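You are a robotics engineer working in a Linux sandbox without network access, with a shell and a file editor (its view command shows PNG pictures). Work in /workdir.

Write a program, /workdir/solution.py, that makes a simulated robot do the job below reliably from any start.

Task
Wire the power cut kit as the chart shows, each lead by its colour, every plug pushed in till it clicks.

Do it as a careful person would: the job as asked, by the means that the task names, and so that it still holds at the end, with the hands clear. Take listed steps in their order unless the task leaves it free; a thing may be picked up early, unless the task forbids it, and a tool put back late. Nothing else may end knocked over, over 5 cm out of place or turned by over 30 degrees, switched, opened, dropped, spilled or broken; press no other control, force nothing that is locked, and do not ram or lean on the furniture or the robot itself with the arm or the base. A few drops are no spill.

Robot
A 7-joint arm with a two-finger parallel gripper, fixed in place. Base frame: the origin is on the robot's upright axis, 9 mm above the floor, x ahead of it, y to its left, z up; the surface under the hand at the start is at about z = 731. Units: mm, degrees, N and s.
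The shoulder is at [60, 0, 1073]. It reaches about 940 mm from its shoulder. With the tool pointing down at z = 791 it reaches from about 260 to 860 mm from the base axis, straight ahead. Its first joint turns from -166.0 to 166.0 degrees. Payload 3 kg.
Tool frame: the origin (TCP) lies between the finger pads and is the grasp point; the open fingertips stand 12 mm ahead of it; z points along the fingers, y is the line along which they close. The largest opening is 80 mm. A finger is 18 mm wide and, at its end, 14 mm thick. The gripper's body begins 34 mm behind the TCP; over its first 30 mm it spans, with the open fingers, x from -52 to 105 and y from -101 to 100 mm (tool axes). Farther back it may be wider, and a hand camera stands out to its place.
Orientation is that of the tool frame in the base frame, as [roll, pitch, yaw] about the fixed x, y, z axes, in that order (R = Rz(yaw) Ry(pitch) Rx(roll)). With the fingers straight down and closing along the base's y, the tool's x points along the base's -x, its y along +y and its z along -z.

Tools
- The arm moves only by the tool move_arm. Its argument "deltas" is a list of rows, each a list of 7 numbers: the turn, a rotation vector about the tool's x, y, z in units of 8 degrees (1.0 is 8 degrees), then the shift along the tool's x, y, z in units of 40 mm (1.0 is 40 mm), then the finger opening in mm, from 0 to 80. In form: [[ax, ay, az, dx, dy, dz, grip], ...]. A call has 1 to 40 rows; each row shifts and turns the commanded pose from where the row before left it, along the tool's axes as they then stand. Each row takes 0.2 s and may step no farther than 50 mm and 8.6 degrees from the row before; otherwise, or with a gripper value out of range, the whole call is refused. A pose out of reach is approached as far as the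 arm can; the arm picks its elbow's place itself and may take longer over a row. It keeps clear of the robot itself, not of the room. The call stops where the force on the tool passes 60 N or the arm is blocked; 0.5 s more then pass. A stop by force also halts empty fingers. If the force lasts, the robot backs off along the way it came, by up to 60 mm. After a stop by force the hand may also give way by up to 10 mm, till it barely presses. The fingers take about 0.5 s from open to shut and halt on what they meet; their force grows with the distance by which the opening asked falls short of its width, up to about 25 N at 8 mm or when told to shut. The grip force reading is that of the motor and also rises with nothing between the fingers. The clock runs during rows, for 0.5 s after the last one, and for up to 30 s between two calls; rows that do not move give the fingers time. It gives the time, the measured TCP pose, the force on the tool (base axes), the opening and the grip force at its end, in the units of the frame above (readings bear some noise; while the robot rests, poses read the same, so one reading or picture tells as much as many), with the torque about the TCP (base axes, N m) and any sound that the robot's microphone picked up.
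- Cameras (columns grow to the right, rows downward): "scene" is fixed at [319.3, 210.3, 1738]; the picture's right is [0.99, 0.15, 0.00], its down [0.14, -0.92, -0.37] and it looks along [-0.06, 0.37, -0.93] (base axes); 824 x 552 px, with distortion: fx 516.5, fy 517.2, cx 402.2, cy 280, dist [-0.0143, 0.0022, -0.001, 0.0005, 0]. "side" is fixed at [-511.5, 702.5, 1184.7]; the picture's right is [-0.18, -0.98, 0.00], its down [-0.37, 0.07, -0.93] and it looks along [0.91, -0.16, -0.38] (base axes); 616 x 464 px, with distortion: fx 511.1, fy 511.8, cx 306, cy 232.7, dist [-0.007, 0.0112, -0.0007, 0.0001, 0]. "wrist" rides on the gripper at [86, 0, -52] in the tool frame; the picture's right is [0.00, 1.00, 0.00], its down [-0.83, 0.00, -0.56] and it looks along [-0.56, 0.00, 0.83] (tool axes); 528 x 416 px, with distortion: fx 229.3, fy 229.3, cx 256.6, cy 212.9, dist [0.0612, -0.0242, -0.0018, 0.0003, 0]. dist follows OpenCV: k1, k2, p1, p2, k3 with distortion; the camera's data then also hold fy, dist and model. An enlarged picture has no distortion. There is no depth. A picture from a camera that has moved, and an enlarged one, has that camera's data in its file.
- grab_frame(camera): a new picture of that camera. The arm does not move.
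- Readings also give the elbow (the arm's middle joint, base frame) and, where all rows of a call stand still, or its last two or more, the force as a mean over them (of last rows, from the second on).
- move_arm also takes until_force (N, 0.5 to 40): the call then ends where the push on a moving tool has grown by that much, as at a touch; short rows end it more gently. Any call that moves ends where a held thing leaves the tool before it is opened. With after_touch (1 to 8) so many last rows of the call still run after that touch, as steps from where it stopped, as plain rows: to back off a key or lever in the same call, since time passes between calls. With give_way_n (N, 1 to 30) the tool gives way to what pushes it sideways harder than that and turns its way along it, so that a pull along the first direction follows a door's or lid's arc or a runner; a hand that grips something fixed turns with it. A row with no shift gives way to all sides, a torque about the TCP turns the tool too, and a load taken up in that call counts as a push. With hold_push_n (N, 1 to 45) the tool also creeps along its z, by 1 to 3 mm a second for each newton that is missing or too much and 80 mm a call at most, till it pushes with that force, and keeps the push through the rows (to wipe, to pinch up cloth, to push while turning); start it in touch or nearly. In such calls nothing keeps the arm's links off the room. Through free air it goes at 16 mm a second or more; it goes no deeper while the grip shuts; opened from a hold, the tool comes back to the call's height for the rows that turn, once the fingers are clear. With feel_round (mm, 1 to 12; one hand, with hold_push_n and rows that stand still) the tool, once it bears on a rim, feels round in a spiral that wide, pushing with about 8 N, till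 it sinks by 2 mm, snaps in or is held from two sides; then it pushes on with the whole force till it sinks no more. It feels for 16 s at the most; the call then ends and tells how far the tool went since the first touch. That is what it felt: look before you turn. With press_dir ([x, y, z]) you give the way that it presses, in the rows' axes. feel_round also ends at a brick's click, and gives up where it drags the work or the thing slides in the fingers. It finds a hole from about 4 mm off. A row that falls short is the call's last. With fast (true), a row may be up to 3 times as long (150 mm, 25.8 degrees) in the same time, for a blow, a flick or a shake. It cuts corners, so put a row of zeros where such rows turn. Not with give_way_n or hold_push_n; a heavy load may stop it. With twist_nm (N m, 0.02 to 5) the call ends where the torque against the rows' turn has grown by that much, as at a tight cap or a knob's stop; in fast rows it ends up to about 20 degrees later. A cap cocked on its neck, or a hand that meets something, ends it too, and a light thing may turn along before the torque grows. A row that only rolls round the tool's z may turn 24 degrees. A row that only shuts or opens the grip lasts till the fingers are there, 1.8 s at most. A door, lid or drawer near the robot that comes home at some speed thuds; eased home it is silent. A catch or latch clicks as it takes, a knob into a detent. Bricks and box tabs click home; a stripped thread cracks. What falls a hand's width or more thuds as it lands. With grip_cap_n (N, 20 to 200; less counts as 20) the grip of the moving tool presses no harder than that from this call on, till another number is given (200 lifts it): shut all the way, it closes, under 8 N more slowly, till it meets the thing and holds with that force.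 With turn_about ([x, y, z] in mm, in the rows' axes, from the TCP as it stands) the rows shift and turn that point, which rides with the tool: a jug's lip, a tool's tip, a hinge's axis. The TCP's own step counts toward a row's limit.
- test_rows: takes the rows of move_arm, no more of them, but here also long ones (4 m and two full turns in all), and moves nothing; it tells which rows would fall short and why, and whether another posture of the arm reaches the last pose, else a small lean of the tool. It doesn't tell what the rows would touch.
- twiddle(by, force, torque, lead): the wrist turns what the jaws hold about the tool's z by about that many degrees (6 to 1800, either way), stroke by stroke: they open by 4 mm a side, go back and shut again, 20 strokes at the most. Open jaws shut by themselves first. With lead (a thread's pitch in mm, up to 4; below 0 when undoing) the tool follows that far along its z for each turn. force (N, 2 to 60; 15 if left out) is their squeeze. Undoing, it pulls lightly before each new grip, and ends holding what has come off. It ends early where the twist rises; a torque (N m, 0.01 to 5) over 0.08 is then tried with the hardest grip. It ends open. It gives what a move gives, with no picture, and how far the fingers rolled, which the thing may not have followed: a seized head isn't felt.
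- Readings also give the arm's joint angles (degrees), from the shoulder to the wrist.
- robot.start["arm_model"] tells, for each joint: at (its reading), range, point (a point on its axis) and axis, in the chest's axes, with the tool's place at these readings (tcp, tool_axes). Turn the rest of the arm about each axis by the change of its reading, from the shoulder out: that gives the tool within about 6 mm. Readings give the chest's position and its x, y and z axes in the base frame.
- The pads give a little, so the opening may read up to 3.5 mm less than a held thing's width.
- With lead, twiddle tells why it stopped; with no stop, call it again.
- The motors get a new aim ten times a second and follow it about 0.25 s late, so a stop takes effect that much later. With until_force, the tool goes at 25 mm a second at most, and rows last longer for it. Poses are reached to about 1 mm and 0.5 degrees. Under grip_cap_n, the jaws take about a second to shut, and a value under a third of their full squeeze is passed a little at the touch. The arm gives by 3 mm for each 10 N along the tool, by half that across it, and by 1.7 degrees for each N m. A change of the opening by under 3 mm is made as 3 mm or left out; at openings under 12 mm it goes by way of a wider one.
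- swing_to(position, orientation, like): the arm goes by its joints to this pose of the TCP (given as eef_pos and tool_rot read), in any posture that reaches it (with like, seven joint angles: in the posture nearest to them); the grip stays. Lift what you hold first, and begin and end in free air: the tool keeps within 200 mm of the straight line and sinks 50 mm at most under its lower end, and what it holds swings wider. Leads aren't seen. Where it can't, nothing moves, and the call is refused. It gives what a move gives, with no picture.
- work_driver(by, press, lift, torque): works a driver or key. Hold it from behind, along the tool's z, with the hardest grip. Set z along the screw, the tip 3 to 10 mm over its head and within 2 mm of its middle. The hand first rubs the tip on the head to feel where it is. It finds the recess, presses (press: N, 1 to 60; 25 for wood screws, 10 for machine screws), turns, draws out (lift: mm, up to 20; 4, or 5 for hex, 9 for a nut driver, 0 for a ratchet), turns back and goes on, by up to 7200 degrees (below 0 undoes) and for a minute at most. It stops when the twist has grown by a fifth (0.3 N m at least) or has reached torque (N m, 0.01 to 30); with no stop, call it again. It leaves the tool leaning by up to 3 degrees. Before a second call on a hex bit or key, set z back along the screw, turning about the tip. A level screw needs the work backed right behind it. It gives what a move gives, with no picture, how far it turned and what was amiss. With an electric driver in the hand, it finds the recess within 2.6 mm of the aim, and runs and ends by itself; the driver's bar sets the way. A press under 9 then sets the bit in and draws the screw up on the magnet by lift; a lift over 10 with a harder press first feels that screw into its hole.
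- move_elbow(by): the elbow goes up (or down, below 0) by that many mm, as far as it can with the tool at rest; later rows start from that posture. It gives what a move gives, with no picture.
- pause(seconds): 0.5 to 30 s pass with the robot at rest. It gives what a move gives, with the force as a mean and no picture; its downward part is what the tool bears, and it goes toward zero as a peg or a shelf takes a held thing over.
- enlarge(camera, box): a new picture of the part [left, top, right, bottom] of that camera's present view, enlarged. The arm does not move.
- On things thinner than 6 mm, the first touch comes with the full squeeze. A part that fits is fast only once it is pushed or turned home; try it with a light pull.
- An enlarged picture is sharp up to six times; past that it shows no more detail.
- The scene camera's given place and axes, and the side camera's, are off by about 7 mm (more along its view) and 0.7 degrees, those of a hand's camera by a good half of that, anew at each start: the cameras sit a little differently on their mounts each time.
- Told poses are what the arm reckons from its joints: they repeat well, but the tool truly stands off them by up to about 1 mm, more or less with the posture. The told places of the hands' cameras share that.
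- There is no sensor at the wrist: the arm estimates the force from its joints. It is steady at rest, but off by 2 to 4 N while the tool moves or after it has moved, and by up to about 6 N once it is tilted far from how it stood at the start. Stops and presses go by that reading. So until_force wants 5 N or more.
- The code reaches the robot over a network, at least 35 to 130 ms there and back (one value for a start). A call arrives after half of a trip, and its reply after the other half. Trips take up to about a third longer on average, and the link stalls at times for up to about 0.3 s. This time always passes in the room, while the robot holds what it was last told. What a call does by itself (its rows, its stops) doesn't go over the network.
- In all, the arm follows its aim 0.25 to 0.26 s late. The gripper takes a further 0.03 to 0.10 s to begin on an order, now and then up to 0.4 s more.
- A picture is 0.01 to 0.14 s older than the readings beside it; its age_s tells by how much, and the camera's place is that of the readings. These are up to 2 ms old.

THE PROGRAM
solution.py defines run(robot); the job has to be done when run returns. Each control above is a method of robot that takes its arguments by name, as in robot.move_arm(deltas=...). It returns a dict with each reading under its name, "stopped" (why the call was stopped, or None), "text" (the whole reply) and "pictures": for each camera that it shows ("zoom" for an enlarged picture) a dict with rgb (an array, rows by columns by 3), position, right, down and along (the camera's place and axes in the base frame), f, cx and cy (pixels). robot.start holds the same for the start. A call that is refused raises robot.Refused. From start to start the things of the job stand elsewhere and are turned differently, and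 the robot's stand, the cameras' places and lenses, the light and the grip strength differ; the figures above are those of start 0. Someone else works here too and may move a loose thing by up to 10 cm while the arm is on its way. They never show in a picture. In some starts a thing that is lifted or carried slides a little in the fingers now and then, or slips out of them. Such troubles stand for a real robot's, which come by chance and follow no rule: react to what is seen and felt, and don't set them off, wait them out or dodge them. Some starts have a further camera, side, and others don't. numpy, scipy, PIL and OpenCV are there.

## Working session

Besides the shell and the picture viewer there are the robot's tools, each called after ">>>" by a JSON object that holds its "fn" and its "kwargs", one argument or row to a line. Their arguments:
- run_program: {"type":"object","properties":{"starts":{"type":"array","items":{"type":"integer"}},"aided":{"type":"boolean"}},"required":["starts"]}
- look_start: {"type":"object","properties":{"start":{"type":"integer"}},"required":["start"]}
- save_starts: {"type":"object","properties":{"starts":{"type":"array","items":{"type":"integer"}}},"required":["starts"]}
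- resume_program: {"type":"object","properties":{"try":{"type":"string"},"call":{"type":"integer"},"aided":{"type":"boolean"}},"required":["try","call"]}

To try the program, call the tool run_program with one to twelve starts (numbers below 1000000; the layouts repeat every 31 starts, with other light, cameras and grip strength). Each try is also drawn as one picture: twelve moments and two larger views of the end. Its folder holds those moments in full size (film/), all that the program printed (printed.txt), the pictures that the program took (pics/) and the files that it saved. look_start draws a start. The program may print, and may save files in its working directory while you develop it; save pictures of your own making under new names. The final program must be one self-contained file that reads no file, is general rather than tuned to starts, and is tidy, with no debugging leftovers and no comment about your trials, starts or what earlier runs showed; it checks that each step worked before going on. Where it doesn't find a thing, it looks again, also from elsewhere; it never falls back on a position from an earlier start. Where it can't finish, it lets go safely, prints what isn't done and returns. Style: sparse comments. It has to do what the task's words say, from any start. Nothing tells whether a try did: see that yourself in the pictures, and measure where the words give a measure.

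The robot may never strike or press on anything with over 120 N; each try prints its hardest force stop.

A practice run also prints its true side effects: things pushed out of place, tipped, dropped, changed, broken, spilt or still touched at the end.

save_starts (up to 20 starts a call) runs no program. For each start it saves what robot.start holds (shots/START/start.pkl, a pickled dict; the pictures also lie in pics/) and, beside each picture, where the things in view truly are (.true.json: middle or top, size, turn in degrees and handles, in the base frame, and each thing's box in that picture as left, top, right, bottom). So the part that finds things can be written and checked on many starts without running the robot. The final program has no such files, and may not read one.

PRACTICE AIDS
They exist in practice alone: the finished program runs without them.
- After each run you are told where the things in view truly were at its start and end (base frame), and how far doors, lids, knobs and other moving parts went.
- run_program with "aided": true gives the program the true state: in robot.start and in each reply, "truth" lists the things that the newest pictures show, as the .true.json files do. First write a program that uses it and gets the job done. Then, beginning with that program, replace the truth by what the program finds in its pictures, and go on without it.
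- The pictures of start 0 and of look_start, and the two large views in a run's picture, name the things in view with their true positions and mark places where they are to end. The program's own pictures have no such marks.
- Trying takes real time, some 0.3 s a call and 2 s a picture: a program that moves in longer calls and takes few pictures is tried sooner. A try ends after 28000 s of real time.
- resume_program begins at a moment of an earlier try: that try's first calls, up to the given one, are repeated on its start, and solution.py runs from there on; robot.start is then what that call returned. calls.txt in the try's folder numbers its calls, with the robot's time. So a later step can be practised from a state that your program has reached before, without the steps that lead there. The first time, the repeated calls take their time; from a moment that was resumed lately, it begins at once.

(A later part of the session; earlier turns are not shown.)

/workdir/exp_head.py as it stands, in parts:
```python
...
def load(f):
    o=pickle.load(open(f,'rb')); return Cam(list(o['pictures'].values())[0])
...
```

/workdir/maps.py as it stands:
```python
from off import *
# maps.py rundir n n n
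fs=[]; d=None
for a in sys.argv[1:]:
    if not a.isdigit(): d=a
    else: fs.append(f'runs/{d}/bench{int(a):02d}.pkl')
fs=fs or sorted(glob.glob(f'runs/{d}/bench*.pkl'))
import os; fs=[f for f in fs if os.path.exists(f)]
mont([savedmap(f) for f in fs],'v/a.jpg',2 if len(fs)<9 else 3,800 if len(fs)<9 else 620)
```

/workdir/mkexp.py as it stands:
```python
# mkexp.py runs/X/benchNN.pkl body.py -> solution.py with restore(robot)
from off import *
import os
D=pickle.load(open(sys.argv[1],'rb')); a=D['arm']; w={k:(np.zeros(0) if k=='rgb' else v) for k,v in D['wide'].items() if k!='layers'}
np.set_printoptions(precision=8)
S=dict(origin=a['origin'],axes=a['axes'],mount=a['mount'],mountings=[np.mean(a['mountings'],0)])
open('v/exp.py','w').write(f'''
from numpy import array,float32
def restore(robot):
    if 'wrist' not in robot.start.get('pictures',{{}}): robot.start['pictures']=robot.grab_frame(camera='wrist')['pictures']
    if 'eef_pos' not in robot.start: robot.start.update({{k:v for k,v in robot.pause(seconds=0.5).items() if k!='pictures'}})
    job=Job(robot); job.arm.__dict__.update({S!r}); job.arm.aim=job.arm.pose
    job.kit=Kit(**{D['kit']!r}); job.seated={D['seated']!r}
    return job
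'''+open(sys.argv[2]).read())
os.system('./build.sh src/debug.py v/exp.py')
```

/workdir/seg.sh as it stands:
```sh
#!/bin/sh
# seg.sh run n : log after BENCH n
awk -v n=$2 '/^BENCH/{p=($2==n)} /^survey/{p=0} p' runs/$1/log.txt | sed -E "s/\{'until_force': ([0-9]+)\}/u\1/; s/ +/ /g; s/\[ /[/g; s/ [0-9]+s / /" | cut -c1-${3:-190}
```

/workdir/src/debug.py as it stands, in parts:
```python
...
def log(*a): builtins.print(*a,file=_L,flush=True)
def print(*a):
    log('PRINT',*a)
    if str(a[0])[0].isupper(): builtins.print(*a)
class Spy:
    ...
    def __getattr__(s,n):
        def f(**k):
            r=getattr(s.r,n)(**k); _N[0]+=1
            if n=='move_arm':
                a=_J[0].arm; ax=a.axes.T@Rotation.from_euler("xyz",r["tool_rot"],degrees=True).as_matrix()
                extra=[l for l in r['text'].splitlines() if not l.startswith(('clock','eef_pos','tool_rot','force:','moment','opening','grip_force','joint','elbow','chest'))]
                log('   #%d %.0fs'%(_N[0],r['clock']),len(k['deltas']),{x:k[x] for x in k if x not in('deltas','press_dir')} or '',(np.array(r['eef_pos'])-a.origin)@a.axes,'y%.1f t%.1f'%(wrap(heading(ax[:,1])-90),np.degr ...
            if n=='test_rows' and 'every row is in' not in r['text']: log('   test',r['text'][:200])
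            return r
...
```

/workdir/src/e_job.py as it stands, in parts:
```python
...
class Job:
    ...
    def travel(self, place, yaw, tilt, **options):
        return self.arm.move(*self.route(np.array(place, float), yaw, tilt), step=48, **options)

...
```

View /workdir/v/a.jpg

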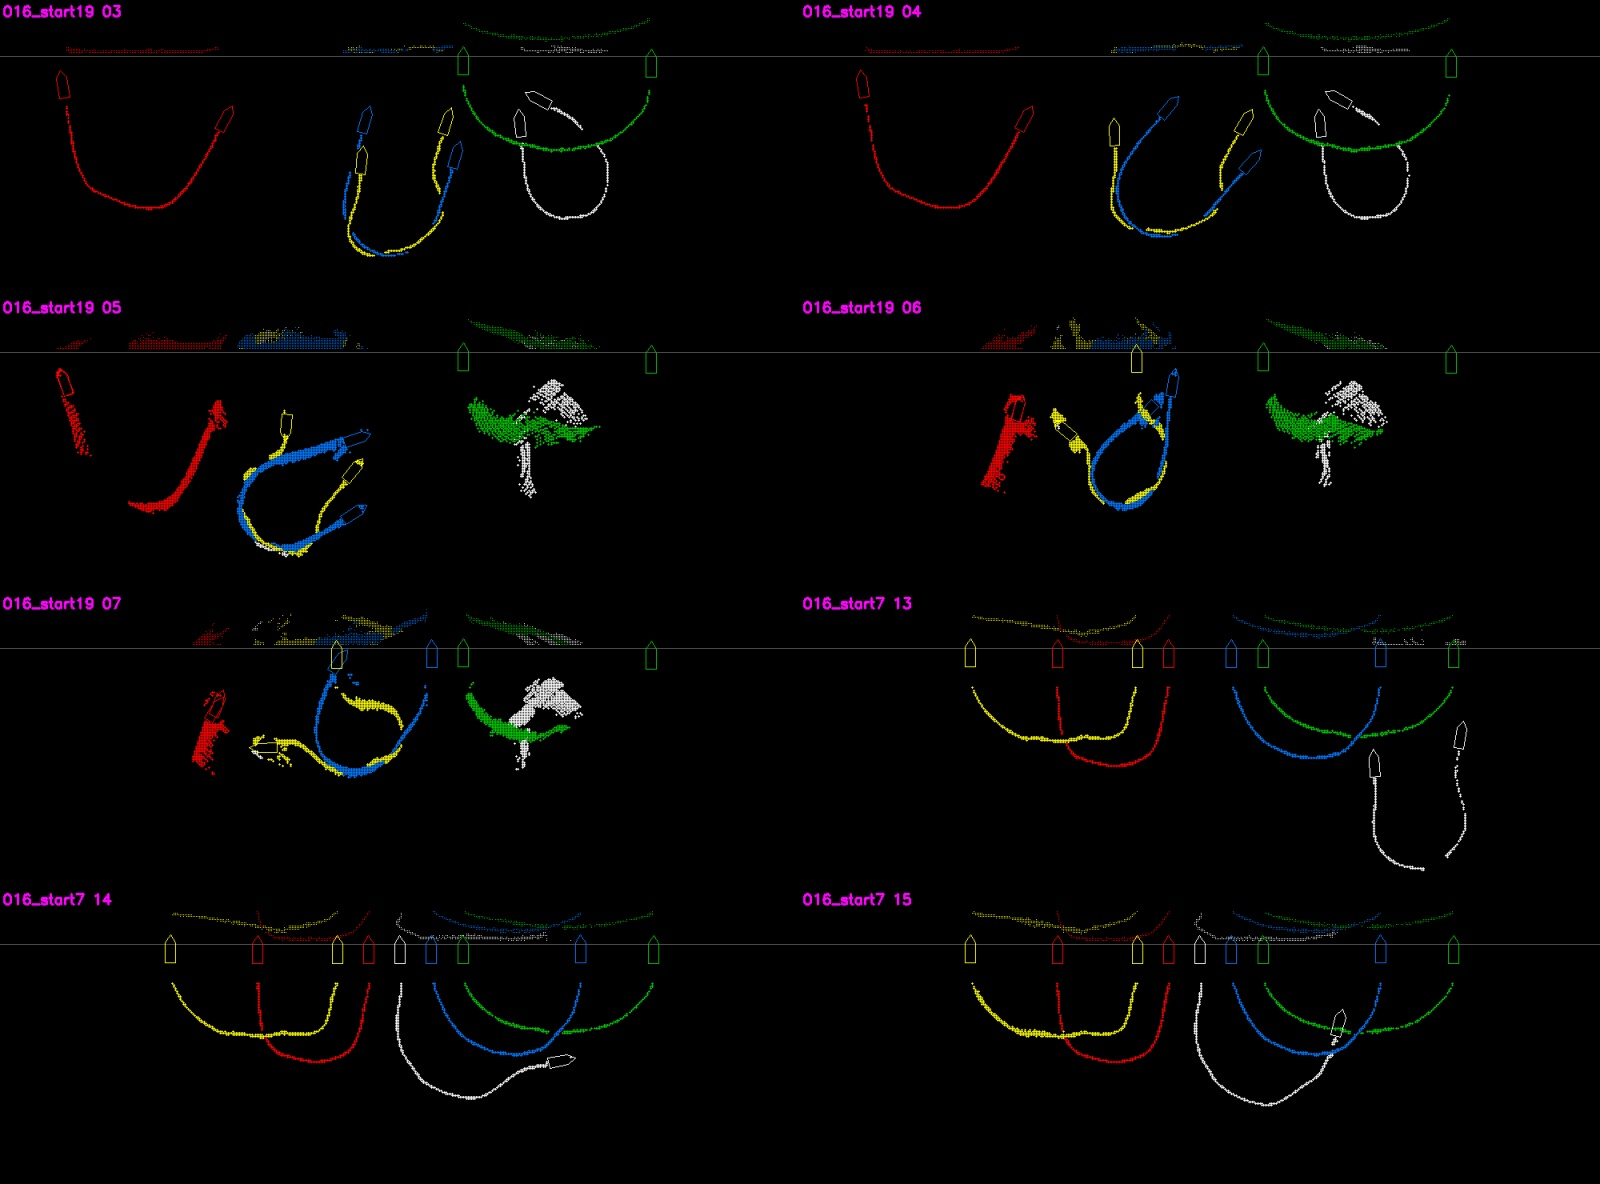

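```bash
cd /workdir && ./seg.sh 016_start19 4 260 | cut -c1-260 | head -24; ./seg.sh 016_start19 4 200 | tail -12;  grep -B8 "BENCH 5" runs/016_start19/log.txt | cut -c1-330; ./seg.sh 016_start7 14; ./seg.sh 016_start7 15 | head -8
```

```text
BENCH 4 9 views 8 loose 2 seated
choose
CHOSE solar panel yellow [-106.9 -99.7 5.8] yaw 1 pitch 0 roll -0 w 12.4 mis 0.47 | grip [-104.6 -111.3 15.4] yaw 19 tilt 29 o 22 cost 63 
take
 #141 13 [-103.7 -110.8 84.4] y18.7 t29.0 F [-0.8 2.3 -2.2] o 22.2 
ABOVE shift [-0.5 -0.4 0. ]
 #143 2 u9 [-105.1 -110.6 23.3] y18.7 t29.0 F [-2.1 2. 1.5] o 22.2 
 #144 4 u9 [-105. -111.5 15. ] y18.6 t28.9 F [-1.8 -0.2 0. ] o 22.2 
 #145 1 [-104.4 -112.3 15.2] y18.6 t28.9 F [-1.5 1.5 -1.7] o 11.7 
plug_in solar panel
 #146 2 u14 [-104.2 -112.4 68. ] y18.7 t28.9 F [-2.1 1.4 -1.3] o 11.7 
 #147 3 u14 [-151.6 -176.6 68.2] y0.1 t28.9 F [-1.7 2.2 -1. ] o 11.7 
 #148 4 u14 [-286.5 -176.8 68.5] y0.1 t28.9 F [-0.6 -1.1 -0.6] o 11.7 
 #149 3 u14 [-284.8 -113.7 68.7] y0.1 t29.8 F [-2.3 0.9 -2.3] o 11.7 out of reach, approached as far as the arm can: row 2 (row 2: joint 3, 5, 6 at its end (1 is at the shoulder); short by 23.0 mm and 1.0 degrees)
 #150 2 u14 [-284.8 -105.2 65.6] y0.0 t30.2 F [-2.7 -0.3 -1.6] o 11.7 out of reach, approached as far as the arm can: row 1 (row 1: joint 3, 5, 6 at its end (1 is at the shoulder); short by 29.0 mm and 0.0 degrees)
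 #151 9 [-284.1 -98.6 63. ] y-0.0 t30.6 F [-1.3 0.6 0.7] o 11.7 out of reach, approached as far as the arm can: row 2 (row 2: joint 3, 5, 6 at its end (1 is at the shoulder); short by 9.0 mm and 1.0 degrees)
 #152 8 [-283.5 -93. 61.2] y0.0 t31.1 F [-1.3 0.1 -0.5] o 11.7 out of reach, approached as far as the arm can: row 2 (row 2: joint 3, 5, 6 at its end (1 is at the shoulder); short by 9.0 mm and 1.0 degrees)
 #153 8 [-283.2 -88. 59.1] y0.1 t31.4 F [-3.6 1.2 -0.5] o 11.7 out of reach, approached as far as the arm can: row 2 (row 2: joint 3, 5, 6 at its end (1 is at the shoulder); short by 9.0 mm and 1.0 degrees)
 #154 14 u6 [-281. -76.5 58.3] y0.0 t32.2 F [-1.5 -0.6 -1.6] o 11.7 out of reach, approached as far as the arm can: row 14 (row 14: joint 3, 5, 6 at its end (1 is at the shoulder); short by 3.0 mm and 1.0 degrees)
 #155 40 u34 [-279.8 -66.3 58.7] y0.1 t32.9 F [-1.4 -0. -0.9] o 11.7 out of reach, approached as far as the arm can: row 14 (row 14: joint 3, 5, 6 at its end (1 is at the shoulder); short by 3.0 mm and 1.0 degrees)
 #156 27 u34 [-278.6 -57. 58.7] y0.4 t33.6 F [-2.1 0.8 -0.9] o 11.7 out of reach, approached as far as the arm can: row 13 (row 13: joint 3, 5, 6 at its end (1 is at the shoulder); short by 3.0 mm and 1.0 degrees)
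 #157 6 [-277.4 -56.6 57.1] y0.4 t33.5 F [-2.2 0.1 0.5] o 11.7 out of reach, approached as far as the arm can: row 2 (row 2: joint 3, 5, 6 at its end (1 is at the shoulder); short by 4.0 mm and 1.0 degrees)
 #158 9 [-276. -52.3 56.3] y0.4 t33.5 F [-3.5 1.7 -2. ] o 11.7 out of reach, approached as far as the arm can: row 4 (row 4: joint 3, 5, 6 at its end (1 is at the shoulder); short by 4.0 mm and 1.0 degrees)
 #159 11 [-278.4 -35.2 51.1] y0.3 t37.0 F [-3.3 -5. -0.6] o 11.7 
 #238 1 [-261.6 -14.6 35.8] y-0.0 t39.0 F [9.3 -12.4 5.6] o 11.7 
 #239 1 [-264.7 -14.7 33. ] y0.2 t39.1 F [-2. 2.6 1.2] o 11.7 
 #240 5 [-263.4 -25.2 34.3] y0.3 t35.0 F [-1.8 0.8 -1.6] o 11.7 out of reach, approached as far as the arm can: row 3 (row 3: joint 3, 5, 6 at its end (1 is at the shoulder); short by 4.0 mm and 3.0 d
PUSH [-287.3 -23.6 53.2] False
PRINT the plug did not go into the solar panel socket
lay_down
 #241 1 u14 [-262.6 -26.8 59.3] y0.8 t35.5 F [-3.3 0.6 -0.5] o 11.7 
 #242 4 u14 [-142.7 -102.4 60.2] y0.1 t29.4 F [-3.3 0.3 -0.6] o 11.7 
 #243 2 u9 [-143.5 -101.5 23.5] y0.1 t29.3 F [-1.5 0.2 5.2] o 11.7 STOP 
let_go
 #244 1 [-143.6 -101.6 23.3] y0.1 t29.3 F [-1.4 3.2 -0.7] o 19.8 
 #245 3 u9 [-142.7 -120.5 98. ] y0.1 t29.3 F [-0.2 0.8 -1.1] o 19.8 
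   #268 396s 5  [-108.9 -183.1  139.5] y-1.6 t21.9 F [-2.8  0.8  0.4] o 79.5  out of reach, approached as far as the arm can: row 1 (row 1: joint 3, 5 at its end (1 is at the shoulder); short by 34.0 mm and 7.0 degrees)
   #270 397s 2  [-110.8 -185.7  140.1] y-1.6 t21.9 F [-2.2  0.9 -0.8] o 79.5  out of reach, approached as far as the arm can: row 1 (row 1: joint 3, 5 at its end (1 is at the shoulder); short by 32.0 mm and 7.0 degrees)
   #272 398s 5  [-110.3 -185.2  140.1] y-1.6 t21.9 F [-3.3  2.6 -0.5] o 79.5  out of reach, approached as far as the arm can: row 1 (row 1: joint 3, 5 at its end (1 is at the shoulder); short by 18.0 mm and 6.0 degrees)
   #274 399s 4  [ -88.6 -191.   143. ] y-2.1 t21.5 F [-1.   2.3 -1.7] o 79.5  out of reach, approached as far as the arm can: row 1 (row 1: joint 3, 5 at its end (1 is at the shoulder); short by 21.0 mm and 3.0 degrees)
   #276 400s 6  [ -78.4 -189.9  144.4] y-2.1 t21.0 F [-2.1 -0.2 -2.1] o 79.5  out of reach, approached as far as the arm can: row 1 (row 1: joint 3, 5 at its end (1 is at the shoulder); short by 34.0 mm and 5.0 degrees)
   #278 401s 8  [ -56.6 -193.1  144.7] y-2.0 t21.2 F [-1.6  1.3  0.7] o 79.5  out of reach, approached as far as the arm can: row 1 (row 1: joint 3, 5 at its end (1 is at the shoulder); short by 22.0 mm and 2.0 degrees)
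   #280 402s 11  [ -46.6 -192.7  145.9] y-2.3 t20.8 F [-2.5  1.5 -1.3] o 79.5  out of reach, approached as far as the arm can: row 1 (row 1: joint 3, 5 at its end (1 is at the shoulder); short by 31.0 mm and 3.0 degrees)
   #282 403s 13  [ -15.  -196.5  146.6] y-2.3 t21.3 F [-0.7  1.9 -1.8] o 79.5  out of reach, approached as far as the arm can: row 1 (row 1: joint 3, 5 at its end (1 is at the shoulder); short by 11.0 mm and 2.0 degrees)
BENCH 5 19 views 6 loose 2 seated
BENCH 14 9 views 1 loose 9 seated
choose
CHOSE standby lamp white [197.8 -146.8 5.8] yaw -79 pitch 0 roll -0 w 12.6 mis 0.51 | grip [197.8 -146.8 16.8] yaw -109 tilt 0 o 30 cost 55 REST [173.8 -174. 17. ] 0
take
 #477 15 [198.1 -147.1 85.1] y-109.6 t-0.1 F [-1. -1. 0.2] o 29.6 
ABOVE shift [0.1 -0.4 -0. ]
 #479 2 u9 [197.5 -147.2 24.9] y-109.4 t-0.2 F [-0.4 -0.7 2.4] o 29.6 
 #480 5 u9 [197.5 -146.9 16.9] y-109.4 t0.1 F [0. -1.3 1.2] o 29.6 
 #481 1 [197.7 -146.7 17.5] y-108.9 t0.1 F [-0.2 -1.2 2.9] o 11.1 
lay_down
 #482 2 u14 [197.2 -147.4 60.6] y-108.9 t0.1 F [-0.1 -2.2 0.4] o 11.1 
 #483 15 u14 [174.2 -174.1 60.2] y-0.3 t-0.1 F [-1.4 -0.8 1.9] o 11.1 
 #484 2 u9 [173.9 -174.3 18.2] y0.1 t-0.1 F [-0.3 -0.9 0.9] o 11.1 
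let_go
 #485 1 [173.8 -174.4 18.1] y0.1 t-0.1 F [-0.3 -0.9 1. ] o 19.2 
 #486 3 u9 [174.4 -182.1 100.4] y0.1 t-0.1 F [-0.2 -1.7 0.7] o 18.9 
BENCH 15 19 views 1 loose 9 seated
choose
 test would fall short: row 1, 2, 3, 4, 5, 6, 7, 8, 9, 10, 12 (row 1: joint 4 at its end (1 is at the shoulder); short by 42.0 mm and 4.0 degrees; another posture of the arm reaches the last
 test would fall short: row 1, 2, 3, 4, 5, 6, 7, 8, 9, 10, 11, 12 (row 1: joint 4 at its end (1 is at the shoulder); short by 43.0 mm and 4.0 degrees; another posture of the arm reaches the 
 test would fall short: row 1, 2, 3, 4, 5, 6, 7, 8, 9, 10, 12 (row 1: joint 4 at its end (1 is at the shoulder); short by 42.0 mm and 4.0 degrees; another posture of the arm reaches the last
 test would fall short: row 1, 2, 3, 4, 5, 6, 7, 8, 9, 10, 11, 12, 13, 14 (row 1: joint 4 at its end (1 is at the shoulder); short by 42.0 mm and 3.0 degrees; another posture of the arm reac
 test would fall short: row 1, 2, 3, 4, 5, 6, 7, 8, 9, 10, 11, 12 (row 1: joint 4 at its end (1 is at the shoulder); short by 43.0 mm and 5.0 degrees; another posture of the arm reaches the 
 test would fall short: row 1, 2, 3, 4, 5, 6, 7, 8, 9, 10, 11, 12, 13, 14 (row 1: joint 4 at its end (1 is at the shoulder); short by 43.0 mm and 3.0 degrees; another posture of the arm reac
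```

```bash
cd /workdir && grep -c "out of reach" runs/01[236]*/log.txt | tr '\n' ' '; grep -h "out of reach" runs/016_start{1,2,3,5,7,8,22}/log.txt | sed -E 's/F \[.*row [0-9]+: //; s/ +/ /g; s/\(1 is at the shoulder\)//' | cut -c1-130 | awk 'NR%3==0' | head -20; grep -B4 "BENCH 15" runs/016_start7/log.txt | cut -c1-250; grep -m1 "out of reach" runs/016_start19/log.txt | cut -c1-100; python3 - <<'E'
import pickle
S=pickle.load(open('/workdir/shots/19/start.pkl','rb')); print(S.keys()); 
M=S['arm_model']; print(M if len(str(M))<1500 else str(M)[:1500])
E
```

```text
runs/012_start0/log.txt:0 runs/012_start13/log.txt:0 runs/012_start9/log.txt:12 runs/013_start1/log.txt:6 runs/013_start13/log.txt:0 runs/013_start19/log.txt:3 runs/013_start22/log.txt:1 runs/013_start29/log.txt:104 runs/013_start3/log.txt:7 runs/016_start1/log.txt:0 runs/016_start19/log.txt:129 runs/016_start2/log.txt:16 runs/016_start22/log.txt:11 runs/016_start3/log.txt:0 runs/016_start5/log.txt:0 runs/016_start7/log.txt:9 runs/016_start8/log.txt:0  #169 206s 4 [-475.4 -138.6 169.3] y0.1 t-6.0 the arm is stretched; short by 34.0 mm and 4.0 degrees)
 #333 425s 4 [-473.2 -136.3 171.2] y-0.2 t-5.8 the arm is stretched; short by 36.0 mm and 4.0 degrees)
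 #473 623s 3 [-482.9 -142.9 170.8] y0.1 t-5.3 the arm is stretched; short by 32.0 mm and 5.0 degrees)
 #661 882s 3 [-481. -141.2 167.5] y0.1 t-5.1 the arm is stretched; short by 33.0 mm and 5.0 degrees)
 #832 1048s 4 [-474.3 -138.4 169.8] y0.3 t-6.1 the arm is stretched; short by 34.0 mm and 4.0 degrees)
 #509 772s 5 [-469. -148.1 167.5] y0.0 t-5.5 joint 4 at its end ; short by 38.0 mm and 2.0 degrees) | stops so far: 1
 #515 775s 12 [-465.2 -146.7 167.3] y0.1 t-6.0 joint 4 at its end ; short by 43.0 mm and 2.0 degrees) | stops so far: 1
 #521 778s 19 [-459.1 -143.7 168.3] y0.1 t-6.0 joint 4 at its end ; short by 43.0 mm and 2.0 degrees) | stops so far: 1
 #97 114s 3 [-490.4 -127. 168.9] y0.1 t-8.0 the arm is stretched; short by 15.0 mm and 2.0 degrees)
 #260 327s 3 [-491.4 -128.2 169.6] y-0.0 t-7.9 the arm is stretched; short by 16.0 mm and 2.0 degrees)
 #481 617s 3 [-492.3 -126.1 168.2] y0.1 t-7.3 the arm is stretched; short by 15.0 mm and 2.0 degrees)
 #633 795s 3 [-492. -127.6 168.7] y0.0 t-7.4 the arm is stretched; short by 14.0 mm and 2.0 degrees)
   #517 776s 15  [-463.7 -146.1  168.4] y0.1 t-6.0 F [-0.1 -1.1  0.8] o 79.9  out of reach, approached as far as the arm can: row 1 (row 1: joint 4 at its end (1 is at the shoulder); short by 40.0 mm and 1.0 degrees) | stops so far: 1
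   #519 777s 17  [-461.7 -145.2  168.3] y0.1 t-6.1 F [-1.1 -1.2  1.6] o 79.9  out of reach, approached as far as the arm can: row 1 (row 1: joint 4 at its end (1 is at the shoulder); short by 42.0 mm and 2.0 degrees) | stops so far: 1
   #521 778s 19  [-459.1 -143.7  168.3] y0.1 t-6.0 F [-0.6 -1.2  0.1] o 79.9  out of reach, approached as far as the arm can: row 1 (row 1: joint 4 at its end (1 is at the shoulder); short by 43.0 mm and 2.0 degrees) | stops so far: 1
   #523 779s 22  [-457.7 -143.2  168.3] y0.0 t-6.5 F [-0.8 -1.9  0. ] o 79.9  out of reach, approached as far as the arm can: row 1 (row 1: joint 4 at its end (1 is at the shoulder); short by 42.0 mm and 2.0 degrees) | stops so far: 1
BENCH 15 19 views 1 loose 9 seated
   #149 219s 3 {'until_force': 14} [-284.8 -113.7   68.7] y0.1 t29.8 F [-2.3  0.9 -2.3] o 11.7  out 
dict_keys(['stopped', 'text', 'clock', 'eef_pos', 'tool_rot', 'force', 'moment', 'opening', 'grip_force', 'joint angles', 'elbow', 'chest position', 'chest axes', 'pictures', 'arm_model'])
{'at': [9.14, -20.41, 0.71, 141.72, 0.32, 58.73, 9.64], 'range': [[-164.0, 164.0], [-99.0, 99.0], [-164.0, 164.0], [6.0, 174.0], [-164.0, 164.0], [-33.0, 179.0], [-209.0, 119.0]], 'point': [[60.0, 0.0, 0.0], [60.0, 0.0, 0.0], [-48.8, -17.5, 296.2], [27.4, -4.2, 324.9], [393.0, 58.4, 195.8], [393.0, 58.4, 195.8], [479.6, 73.2, 88.8]], 'axis': [[0.0, 0.0, 1.0], [-0.1588, 0.9873, 0.0], [-0.3444, -0.0554, 0.9372], [-0.1703, 0.9854, -0.0043], [0.8422, 0.1433, -0.5197], [-0.1675, 0.9859, 0.0004], [-0.0008, 0.0003, -1.0]], 'slides': [False, False, False, False, False, False, False], 'tcp': [479.6, 73.2, -11.2], 'tool_axes': [[-1.0, 0.0, 0.0008], [0.0, 1.0, 0.0003], [-0.0008, 0.0003, -1.0]]}
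```

View /workdir/runs/016_start19/film.png

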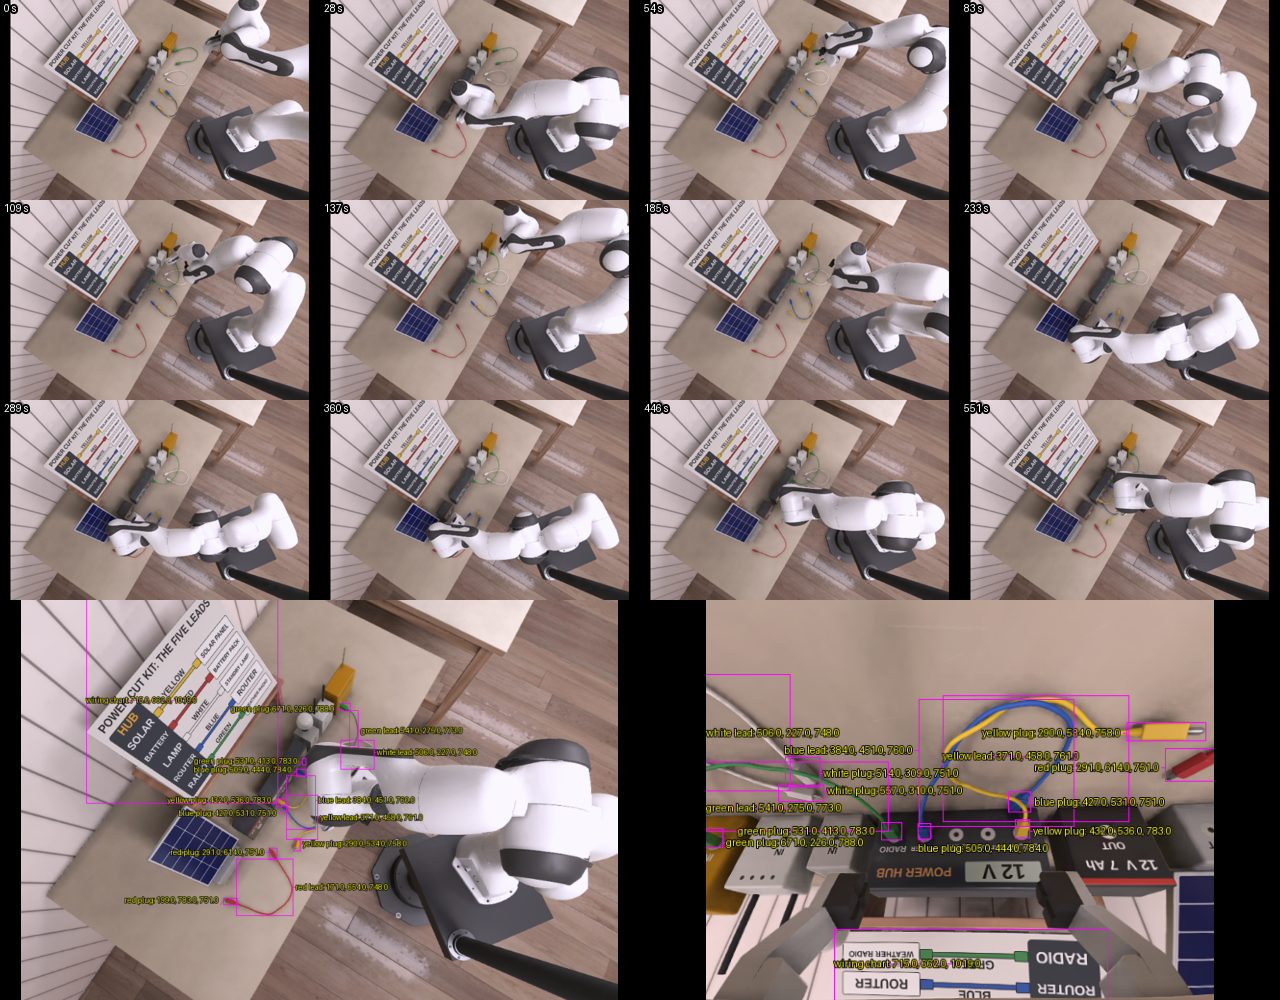

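```bash
cd /workdir && sed -i "s/'o',r\['opening'\],/'o',r['opening'],'J%d,%d,%d,%d'%tuple(r['joint angles'][i] for i in (0,1,2,4)),/" src/debug.py && cat > v/e1.py <<'E'
def run(robot):
    job=restore(robot); arm=job.arm; arm.grip=22.
    P=lambda t:builtins.print(t,np.round(arm.reading['joint angles']))
    P('start')
    for rep in range(2):
        job.travel((-104,-111,85),19,29); P('hover')
        if rep:
            j=list(arm.reading['joint angles']); j[0]+=j[2]; j[2]=0
            job.travel((-104,-111,150),19,29)
            arm.reading=robot.swing_to(position=arm.reading['eef_pos'],orientation=arm.reading['tool_rot'],like=j); P('swung'); arm.aim=arm.pose
        for p in [(-104,-111,68),(-151,-176,68),(-220,-176,68),(-286,-176,68),(-286,-140,68),(-286,-110,68),(-286,-80,68),(-286,-50,68)]:
            job.travel(p,0,29,until_force=14); P(p)
            if abs(arm.reading['joint angles'][2])>90: break
        job.travel((-286,-176,100),0,29)
E
python3 mkexp.py runs/016_start19/bench04.pkl v/e1.py; grep -B3 "BENCH 4" runs/016_start19/log.txt | cut -c1-80
```

```text
   #134 185s 4  [ 216.2 -215.8  165. ] y-0.2 t8.3 F [-3.2 -0.3 -0.8] o 80.1  
   #136 188s 4  [ 323.  -115.9  169.4] y-0.0 t-10.2 F [-3.1 -0.2 -0.1] o 80.1  
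   #138 190s 4  [ 430.7 -215.2  164.5] y0.0 t8.0 F [-1.6  0.7 -0.5] o 80.1  
BENCH 4 9 views 8 loose 2 seated
```

>>> {"fn": "resume_program", "kwargs": {
  "try": "016_start19",
  "call": 139
}}

```text
start 19: the program ran to its end; ended at 230 s after 15 calls; force stops 0; side effects: none; picture: runs/018_start19/film.png
truly, at the start (base frame, mm): yellow lead middle [336.0, 360.0, 750.0]; yellow plug middle [355.0, 436.0, 751.0], turned -58.0 degrees; yellow plug middle [459.0, 384.0, 752.0], turned -70.0 degrees; red lead middle [169.0, 655.0, 748.0]; red plug middle [198.0, 788.0, 751.0], turned -42.0 degrees; red plug middle [290.0, 604.0, 751.0], turned -79.0 degrees; white lead middle [506.0, 227.0, 748.0]; white plug middle [514.0, 309.0, 751.0], turned -47.0 degrees; white plug middle [557.0, 310.0, 751.0], turned 10.0 degrees; blue lead middle [329.0, 374.0, 749.0]; blue plug middle [398.0, 464.0, 751.0], turned -68.0 degrees; blue plug middle [434.0, 348.0, 752.0], turned -70.0 degrees; green lead middle [641.0, 98.0, 748.0]; green plug middle [603.0, 201.0, 751.0], turned 0.0 degrees; green plug middle [700.0, 180.0, 752.0], turned -2.0 degrees
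truly, at the end (base frame, mm): yellow lead middle [328.0, 401.0, 750.0]; yellow plug middle [346.0, 504.0, 751.0], turned -51.0 degrees; yellow plug middle [458.0, 386.0, 751.0], turned -82.0 degrees; red lead middle [169.0, 655.0, 748.0]; red plug middle [198.0, 788.0, 751.0], turned -42.0 degrees; red plug middle [290.0, 604.0, 751.0], turned -79.0 degrees; white lead middle [506.0, 227.0, 748.0]; white plug middle [514.0, 309.0, 751.0], turned -47.0 degrees; white plug middle [557.0, 310.0, 751.0], turned 10.0 degrees; blue lead middle [326.0, 412.0, 750.0]; blue plug middle [413.0, 473.0, 751.0], turned -94.0 degrees; blue plug middle [424.0, 350.0, 752.0], turned -92.0 degrees; green lead middle [541.0, 275.0, 773.0]; green plug middle [531.0, 413.0, 783.0], turned -51.0 degrees; green plug middle [671.0, 226.0, 788.0], turned -55.0 degrees
start [-119.  -19.  120.  133.   37.   36.  -65.]
hover [-69. -37. 139. 125. 104.  12. -77.]
(-104, -111, 68) [-64. -45. 136. 124.  95.   8. -44.]
hover [-84. -32. 154. 124. 104.   4. -83.]
swung [ 81.  18. -12. 137.  50.  -4. -38.]
(-104, -111, 68) [ 89.  34. -16. 130.  61. -10. -23.]
(-151, -176, 68) [105.  32. -22. 135.  66. -11. -18.]
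(-220, -176, 68) [126.  41. -40. 130.  56.   0.   3.]
(-286, -176, 68) [127.  43. -41. 126.  26.   4.  34.]
(-286, -140, 68) [121.  45. -39. 120.  25.   6.  32.]
(-286, -110, 68) [116.  47. -37. 115.  24.   7.  31.]
(-286, -80, 68) [112.  49. -36. 110.  24.   9.  30.]
(-286, -50, 68) [108.  51. -35. 104.  23.  11.  29.]
```

```bash
cd /workdir && cat > pokes.py <<'E'
import sys,re,glob,numpy as np
for d in sorted(sum([glob.glob(f'runs/{a}*') for a in sys.argv[2:]],[])):
    out=[]; name=''
    for l in open(d+'/log.txt'):
        if l.startswith('plug_in'): name=l[8:].strip(); first=None; out+=[' | '+name[:9]+':'] if re.search(sys.argv[1],name) else []
        m=re.search(r"force': 6\} \[(.*?)\]",l)
        if m: p=np.array(m.group(1).split(),float); n=0; q=p
        m=re.search(r"force': 34\} \[(.*?)\]",l)
        if m: q=np.array(m.group(1).split(),float); n=-1
        if l.startswith('   #') and name: n=n+1 if 'n' in dir() else 0
        if l.startswith('PUSH') and re.search(sys.argv[1],name):
            s=np.array(re.search(r'\[(.*?)\]',l).group(1).split(),float); first=s if first is None else first
            out.append(' %.1f,%.1f%s'%(*(p-first)[[0,2]],('*' if 'True' in l else '')+('(in%.0f r%d)'%(q[1]-p[1],n) if n>2 else '')))
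    print(d[5:],''.join(out))
E
python3 pokes.py radio 016
```

```text
016_start1  | hub radio: -0.5,-0.6* | weather r: -0.5,-1.0 0.6,2.8 0.2,-1.4 0.5,-6.4 -0.2,4.5 | weather r: 0.6,-0.6 0.5,2.4 -0.6,-2.1 0.0,-6.4 -0.4,5.7 | weather r: -0.6,-0.6 -0.2,1.9 0.2,-3.1 -0.2,-5.5 0.4,5.3 | weather r: -0.5,-0.9 0.7,2.4 0.2,-2.4 0.7,-5.2 -0.5,4.7 | weather r: -0.6,0.1 -0.2,2.9 -0.2,-2.5 -0.8,-5.3 0.9,5.0 | weather r: -0.4,-0.4 -0.7,2.5 0.3,-1.8 -0.3,-5.1 -0.6,4.0 | weather r: 0.2,-1.5 0.1,2.6 0.2,-2.0 0.1,-6.3 -0.1,5.6
016_start19  | hub radio: 0.2,-1.0* | weather r: -0.2,-0.5*
016_start2  | hub radio: 0.0,-0.3* | weather r: -0.1,-0.2*
016_start22  | weather r: -0.3,-1.0* | hub radio: 0.1,-0.1*
016_start3  | weather r: 0.5,-0.2* | hub radio: -0.3,-0.7*
016_start5  | weather r: 0.0,-1.4* | hub radio: 0.6,-1.0*
016_start7  | weather r: 0.2,-0.6* | hub radio: -0.5,-0.7*
016_start8  | weather r: -0.3,-0.6* | hub radio: -0.6,-0.2*
```

```bash
cd /workdir && python3 maps.py 016_start2 1 10 13 14 17 016_start3 11 13 016_start22 1; for n in 10 13 14; do ./seg.sh 016_start2 $n | grep -E "CHOSE|STOP"; done; for n in 11 12; do ./seg.sh 016_start3 $n | grep -E "CHOSE|STOP"; done
```

```text
CHOSE hub lamp white [191.5 1.4 4. ] yaw -18 pitch 0 roll 0 w 13.0 mis inf | grip [160.4 -79.4 12.5] yaw -10 tilt 0 o 13 cost 63 CORD75 h125/0 REST [163.2 -140.5 14. ] 8
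 #553 3 u14 [157.6 -115. 71.8] y1.7 t1.1 F [-2.4 6. -0.5] o 1.7 STOP 
CHOSE standby lamp white [-18. -105.4 56.7] yaw 147 pitch 0 roll 0 w 13.0 mis inf | grip [-4.4 -82.4 60.3] yaw -38 tilt 15 o 19 cost 70 CORD16 REST [77.3 -175. 14. ] -105
 #688 9 u14 [-1.4 -84.6 62.4] y-40.3 t15.6 F [-2.7 8.3 -1.5] o 2.0 STOP 
CHOSE standby lamp white [-25.8 -96.8 57.1] yaw 128 pitch 0 roll 0 w 13.0 mis inf | grip [-1.3 -74.1 56. ] yaw -21 tilt 0 o 13 cost 62 CORD23 REST [88.4 -176.2 14. ] -89
 #739 10 u14 [-1.7 -74.2 62.6] y-24.9 t1.0 F [-1.4 7.5 -3.1] o 2.0 STOP 
CHOSE hub lamp white [110.4 -60.9 5.8] yaw 9 pitch 0 roll 6 w 12.5 mis 0.60 | grip [118.2 -105.5 12.5] yaw -32 tilt 0 o 25 cost 54 CORD33 h66/0 REST [3.1 -135.3 14. ] -1
 #381 5 u14 [51.3 -119.6 65.1] y-12.9 t0.4 F [5.4 6.2 -1.7] o 2.2 STOP 
CHOSE hub lamp white [150.6 -81.6 7.7] yaw -55 pitch -9 roll 2 w 12.5 mis 0.57 | grip [149. -83.5 19.9] yaw -40 tilt 12 o 25 cost 60 h66/0 REST [-5.4 -128.4 18.2] 0
 #412 6 u14 [43.6 -111.3 60.3] y-12.6 t12.3 F [4.4 4.5 -0.5] o 11.3 STOP 
```

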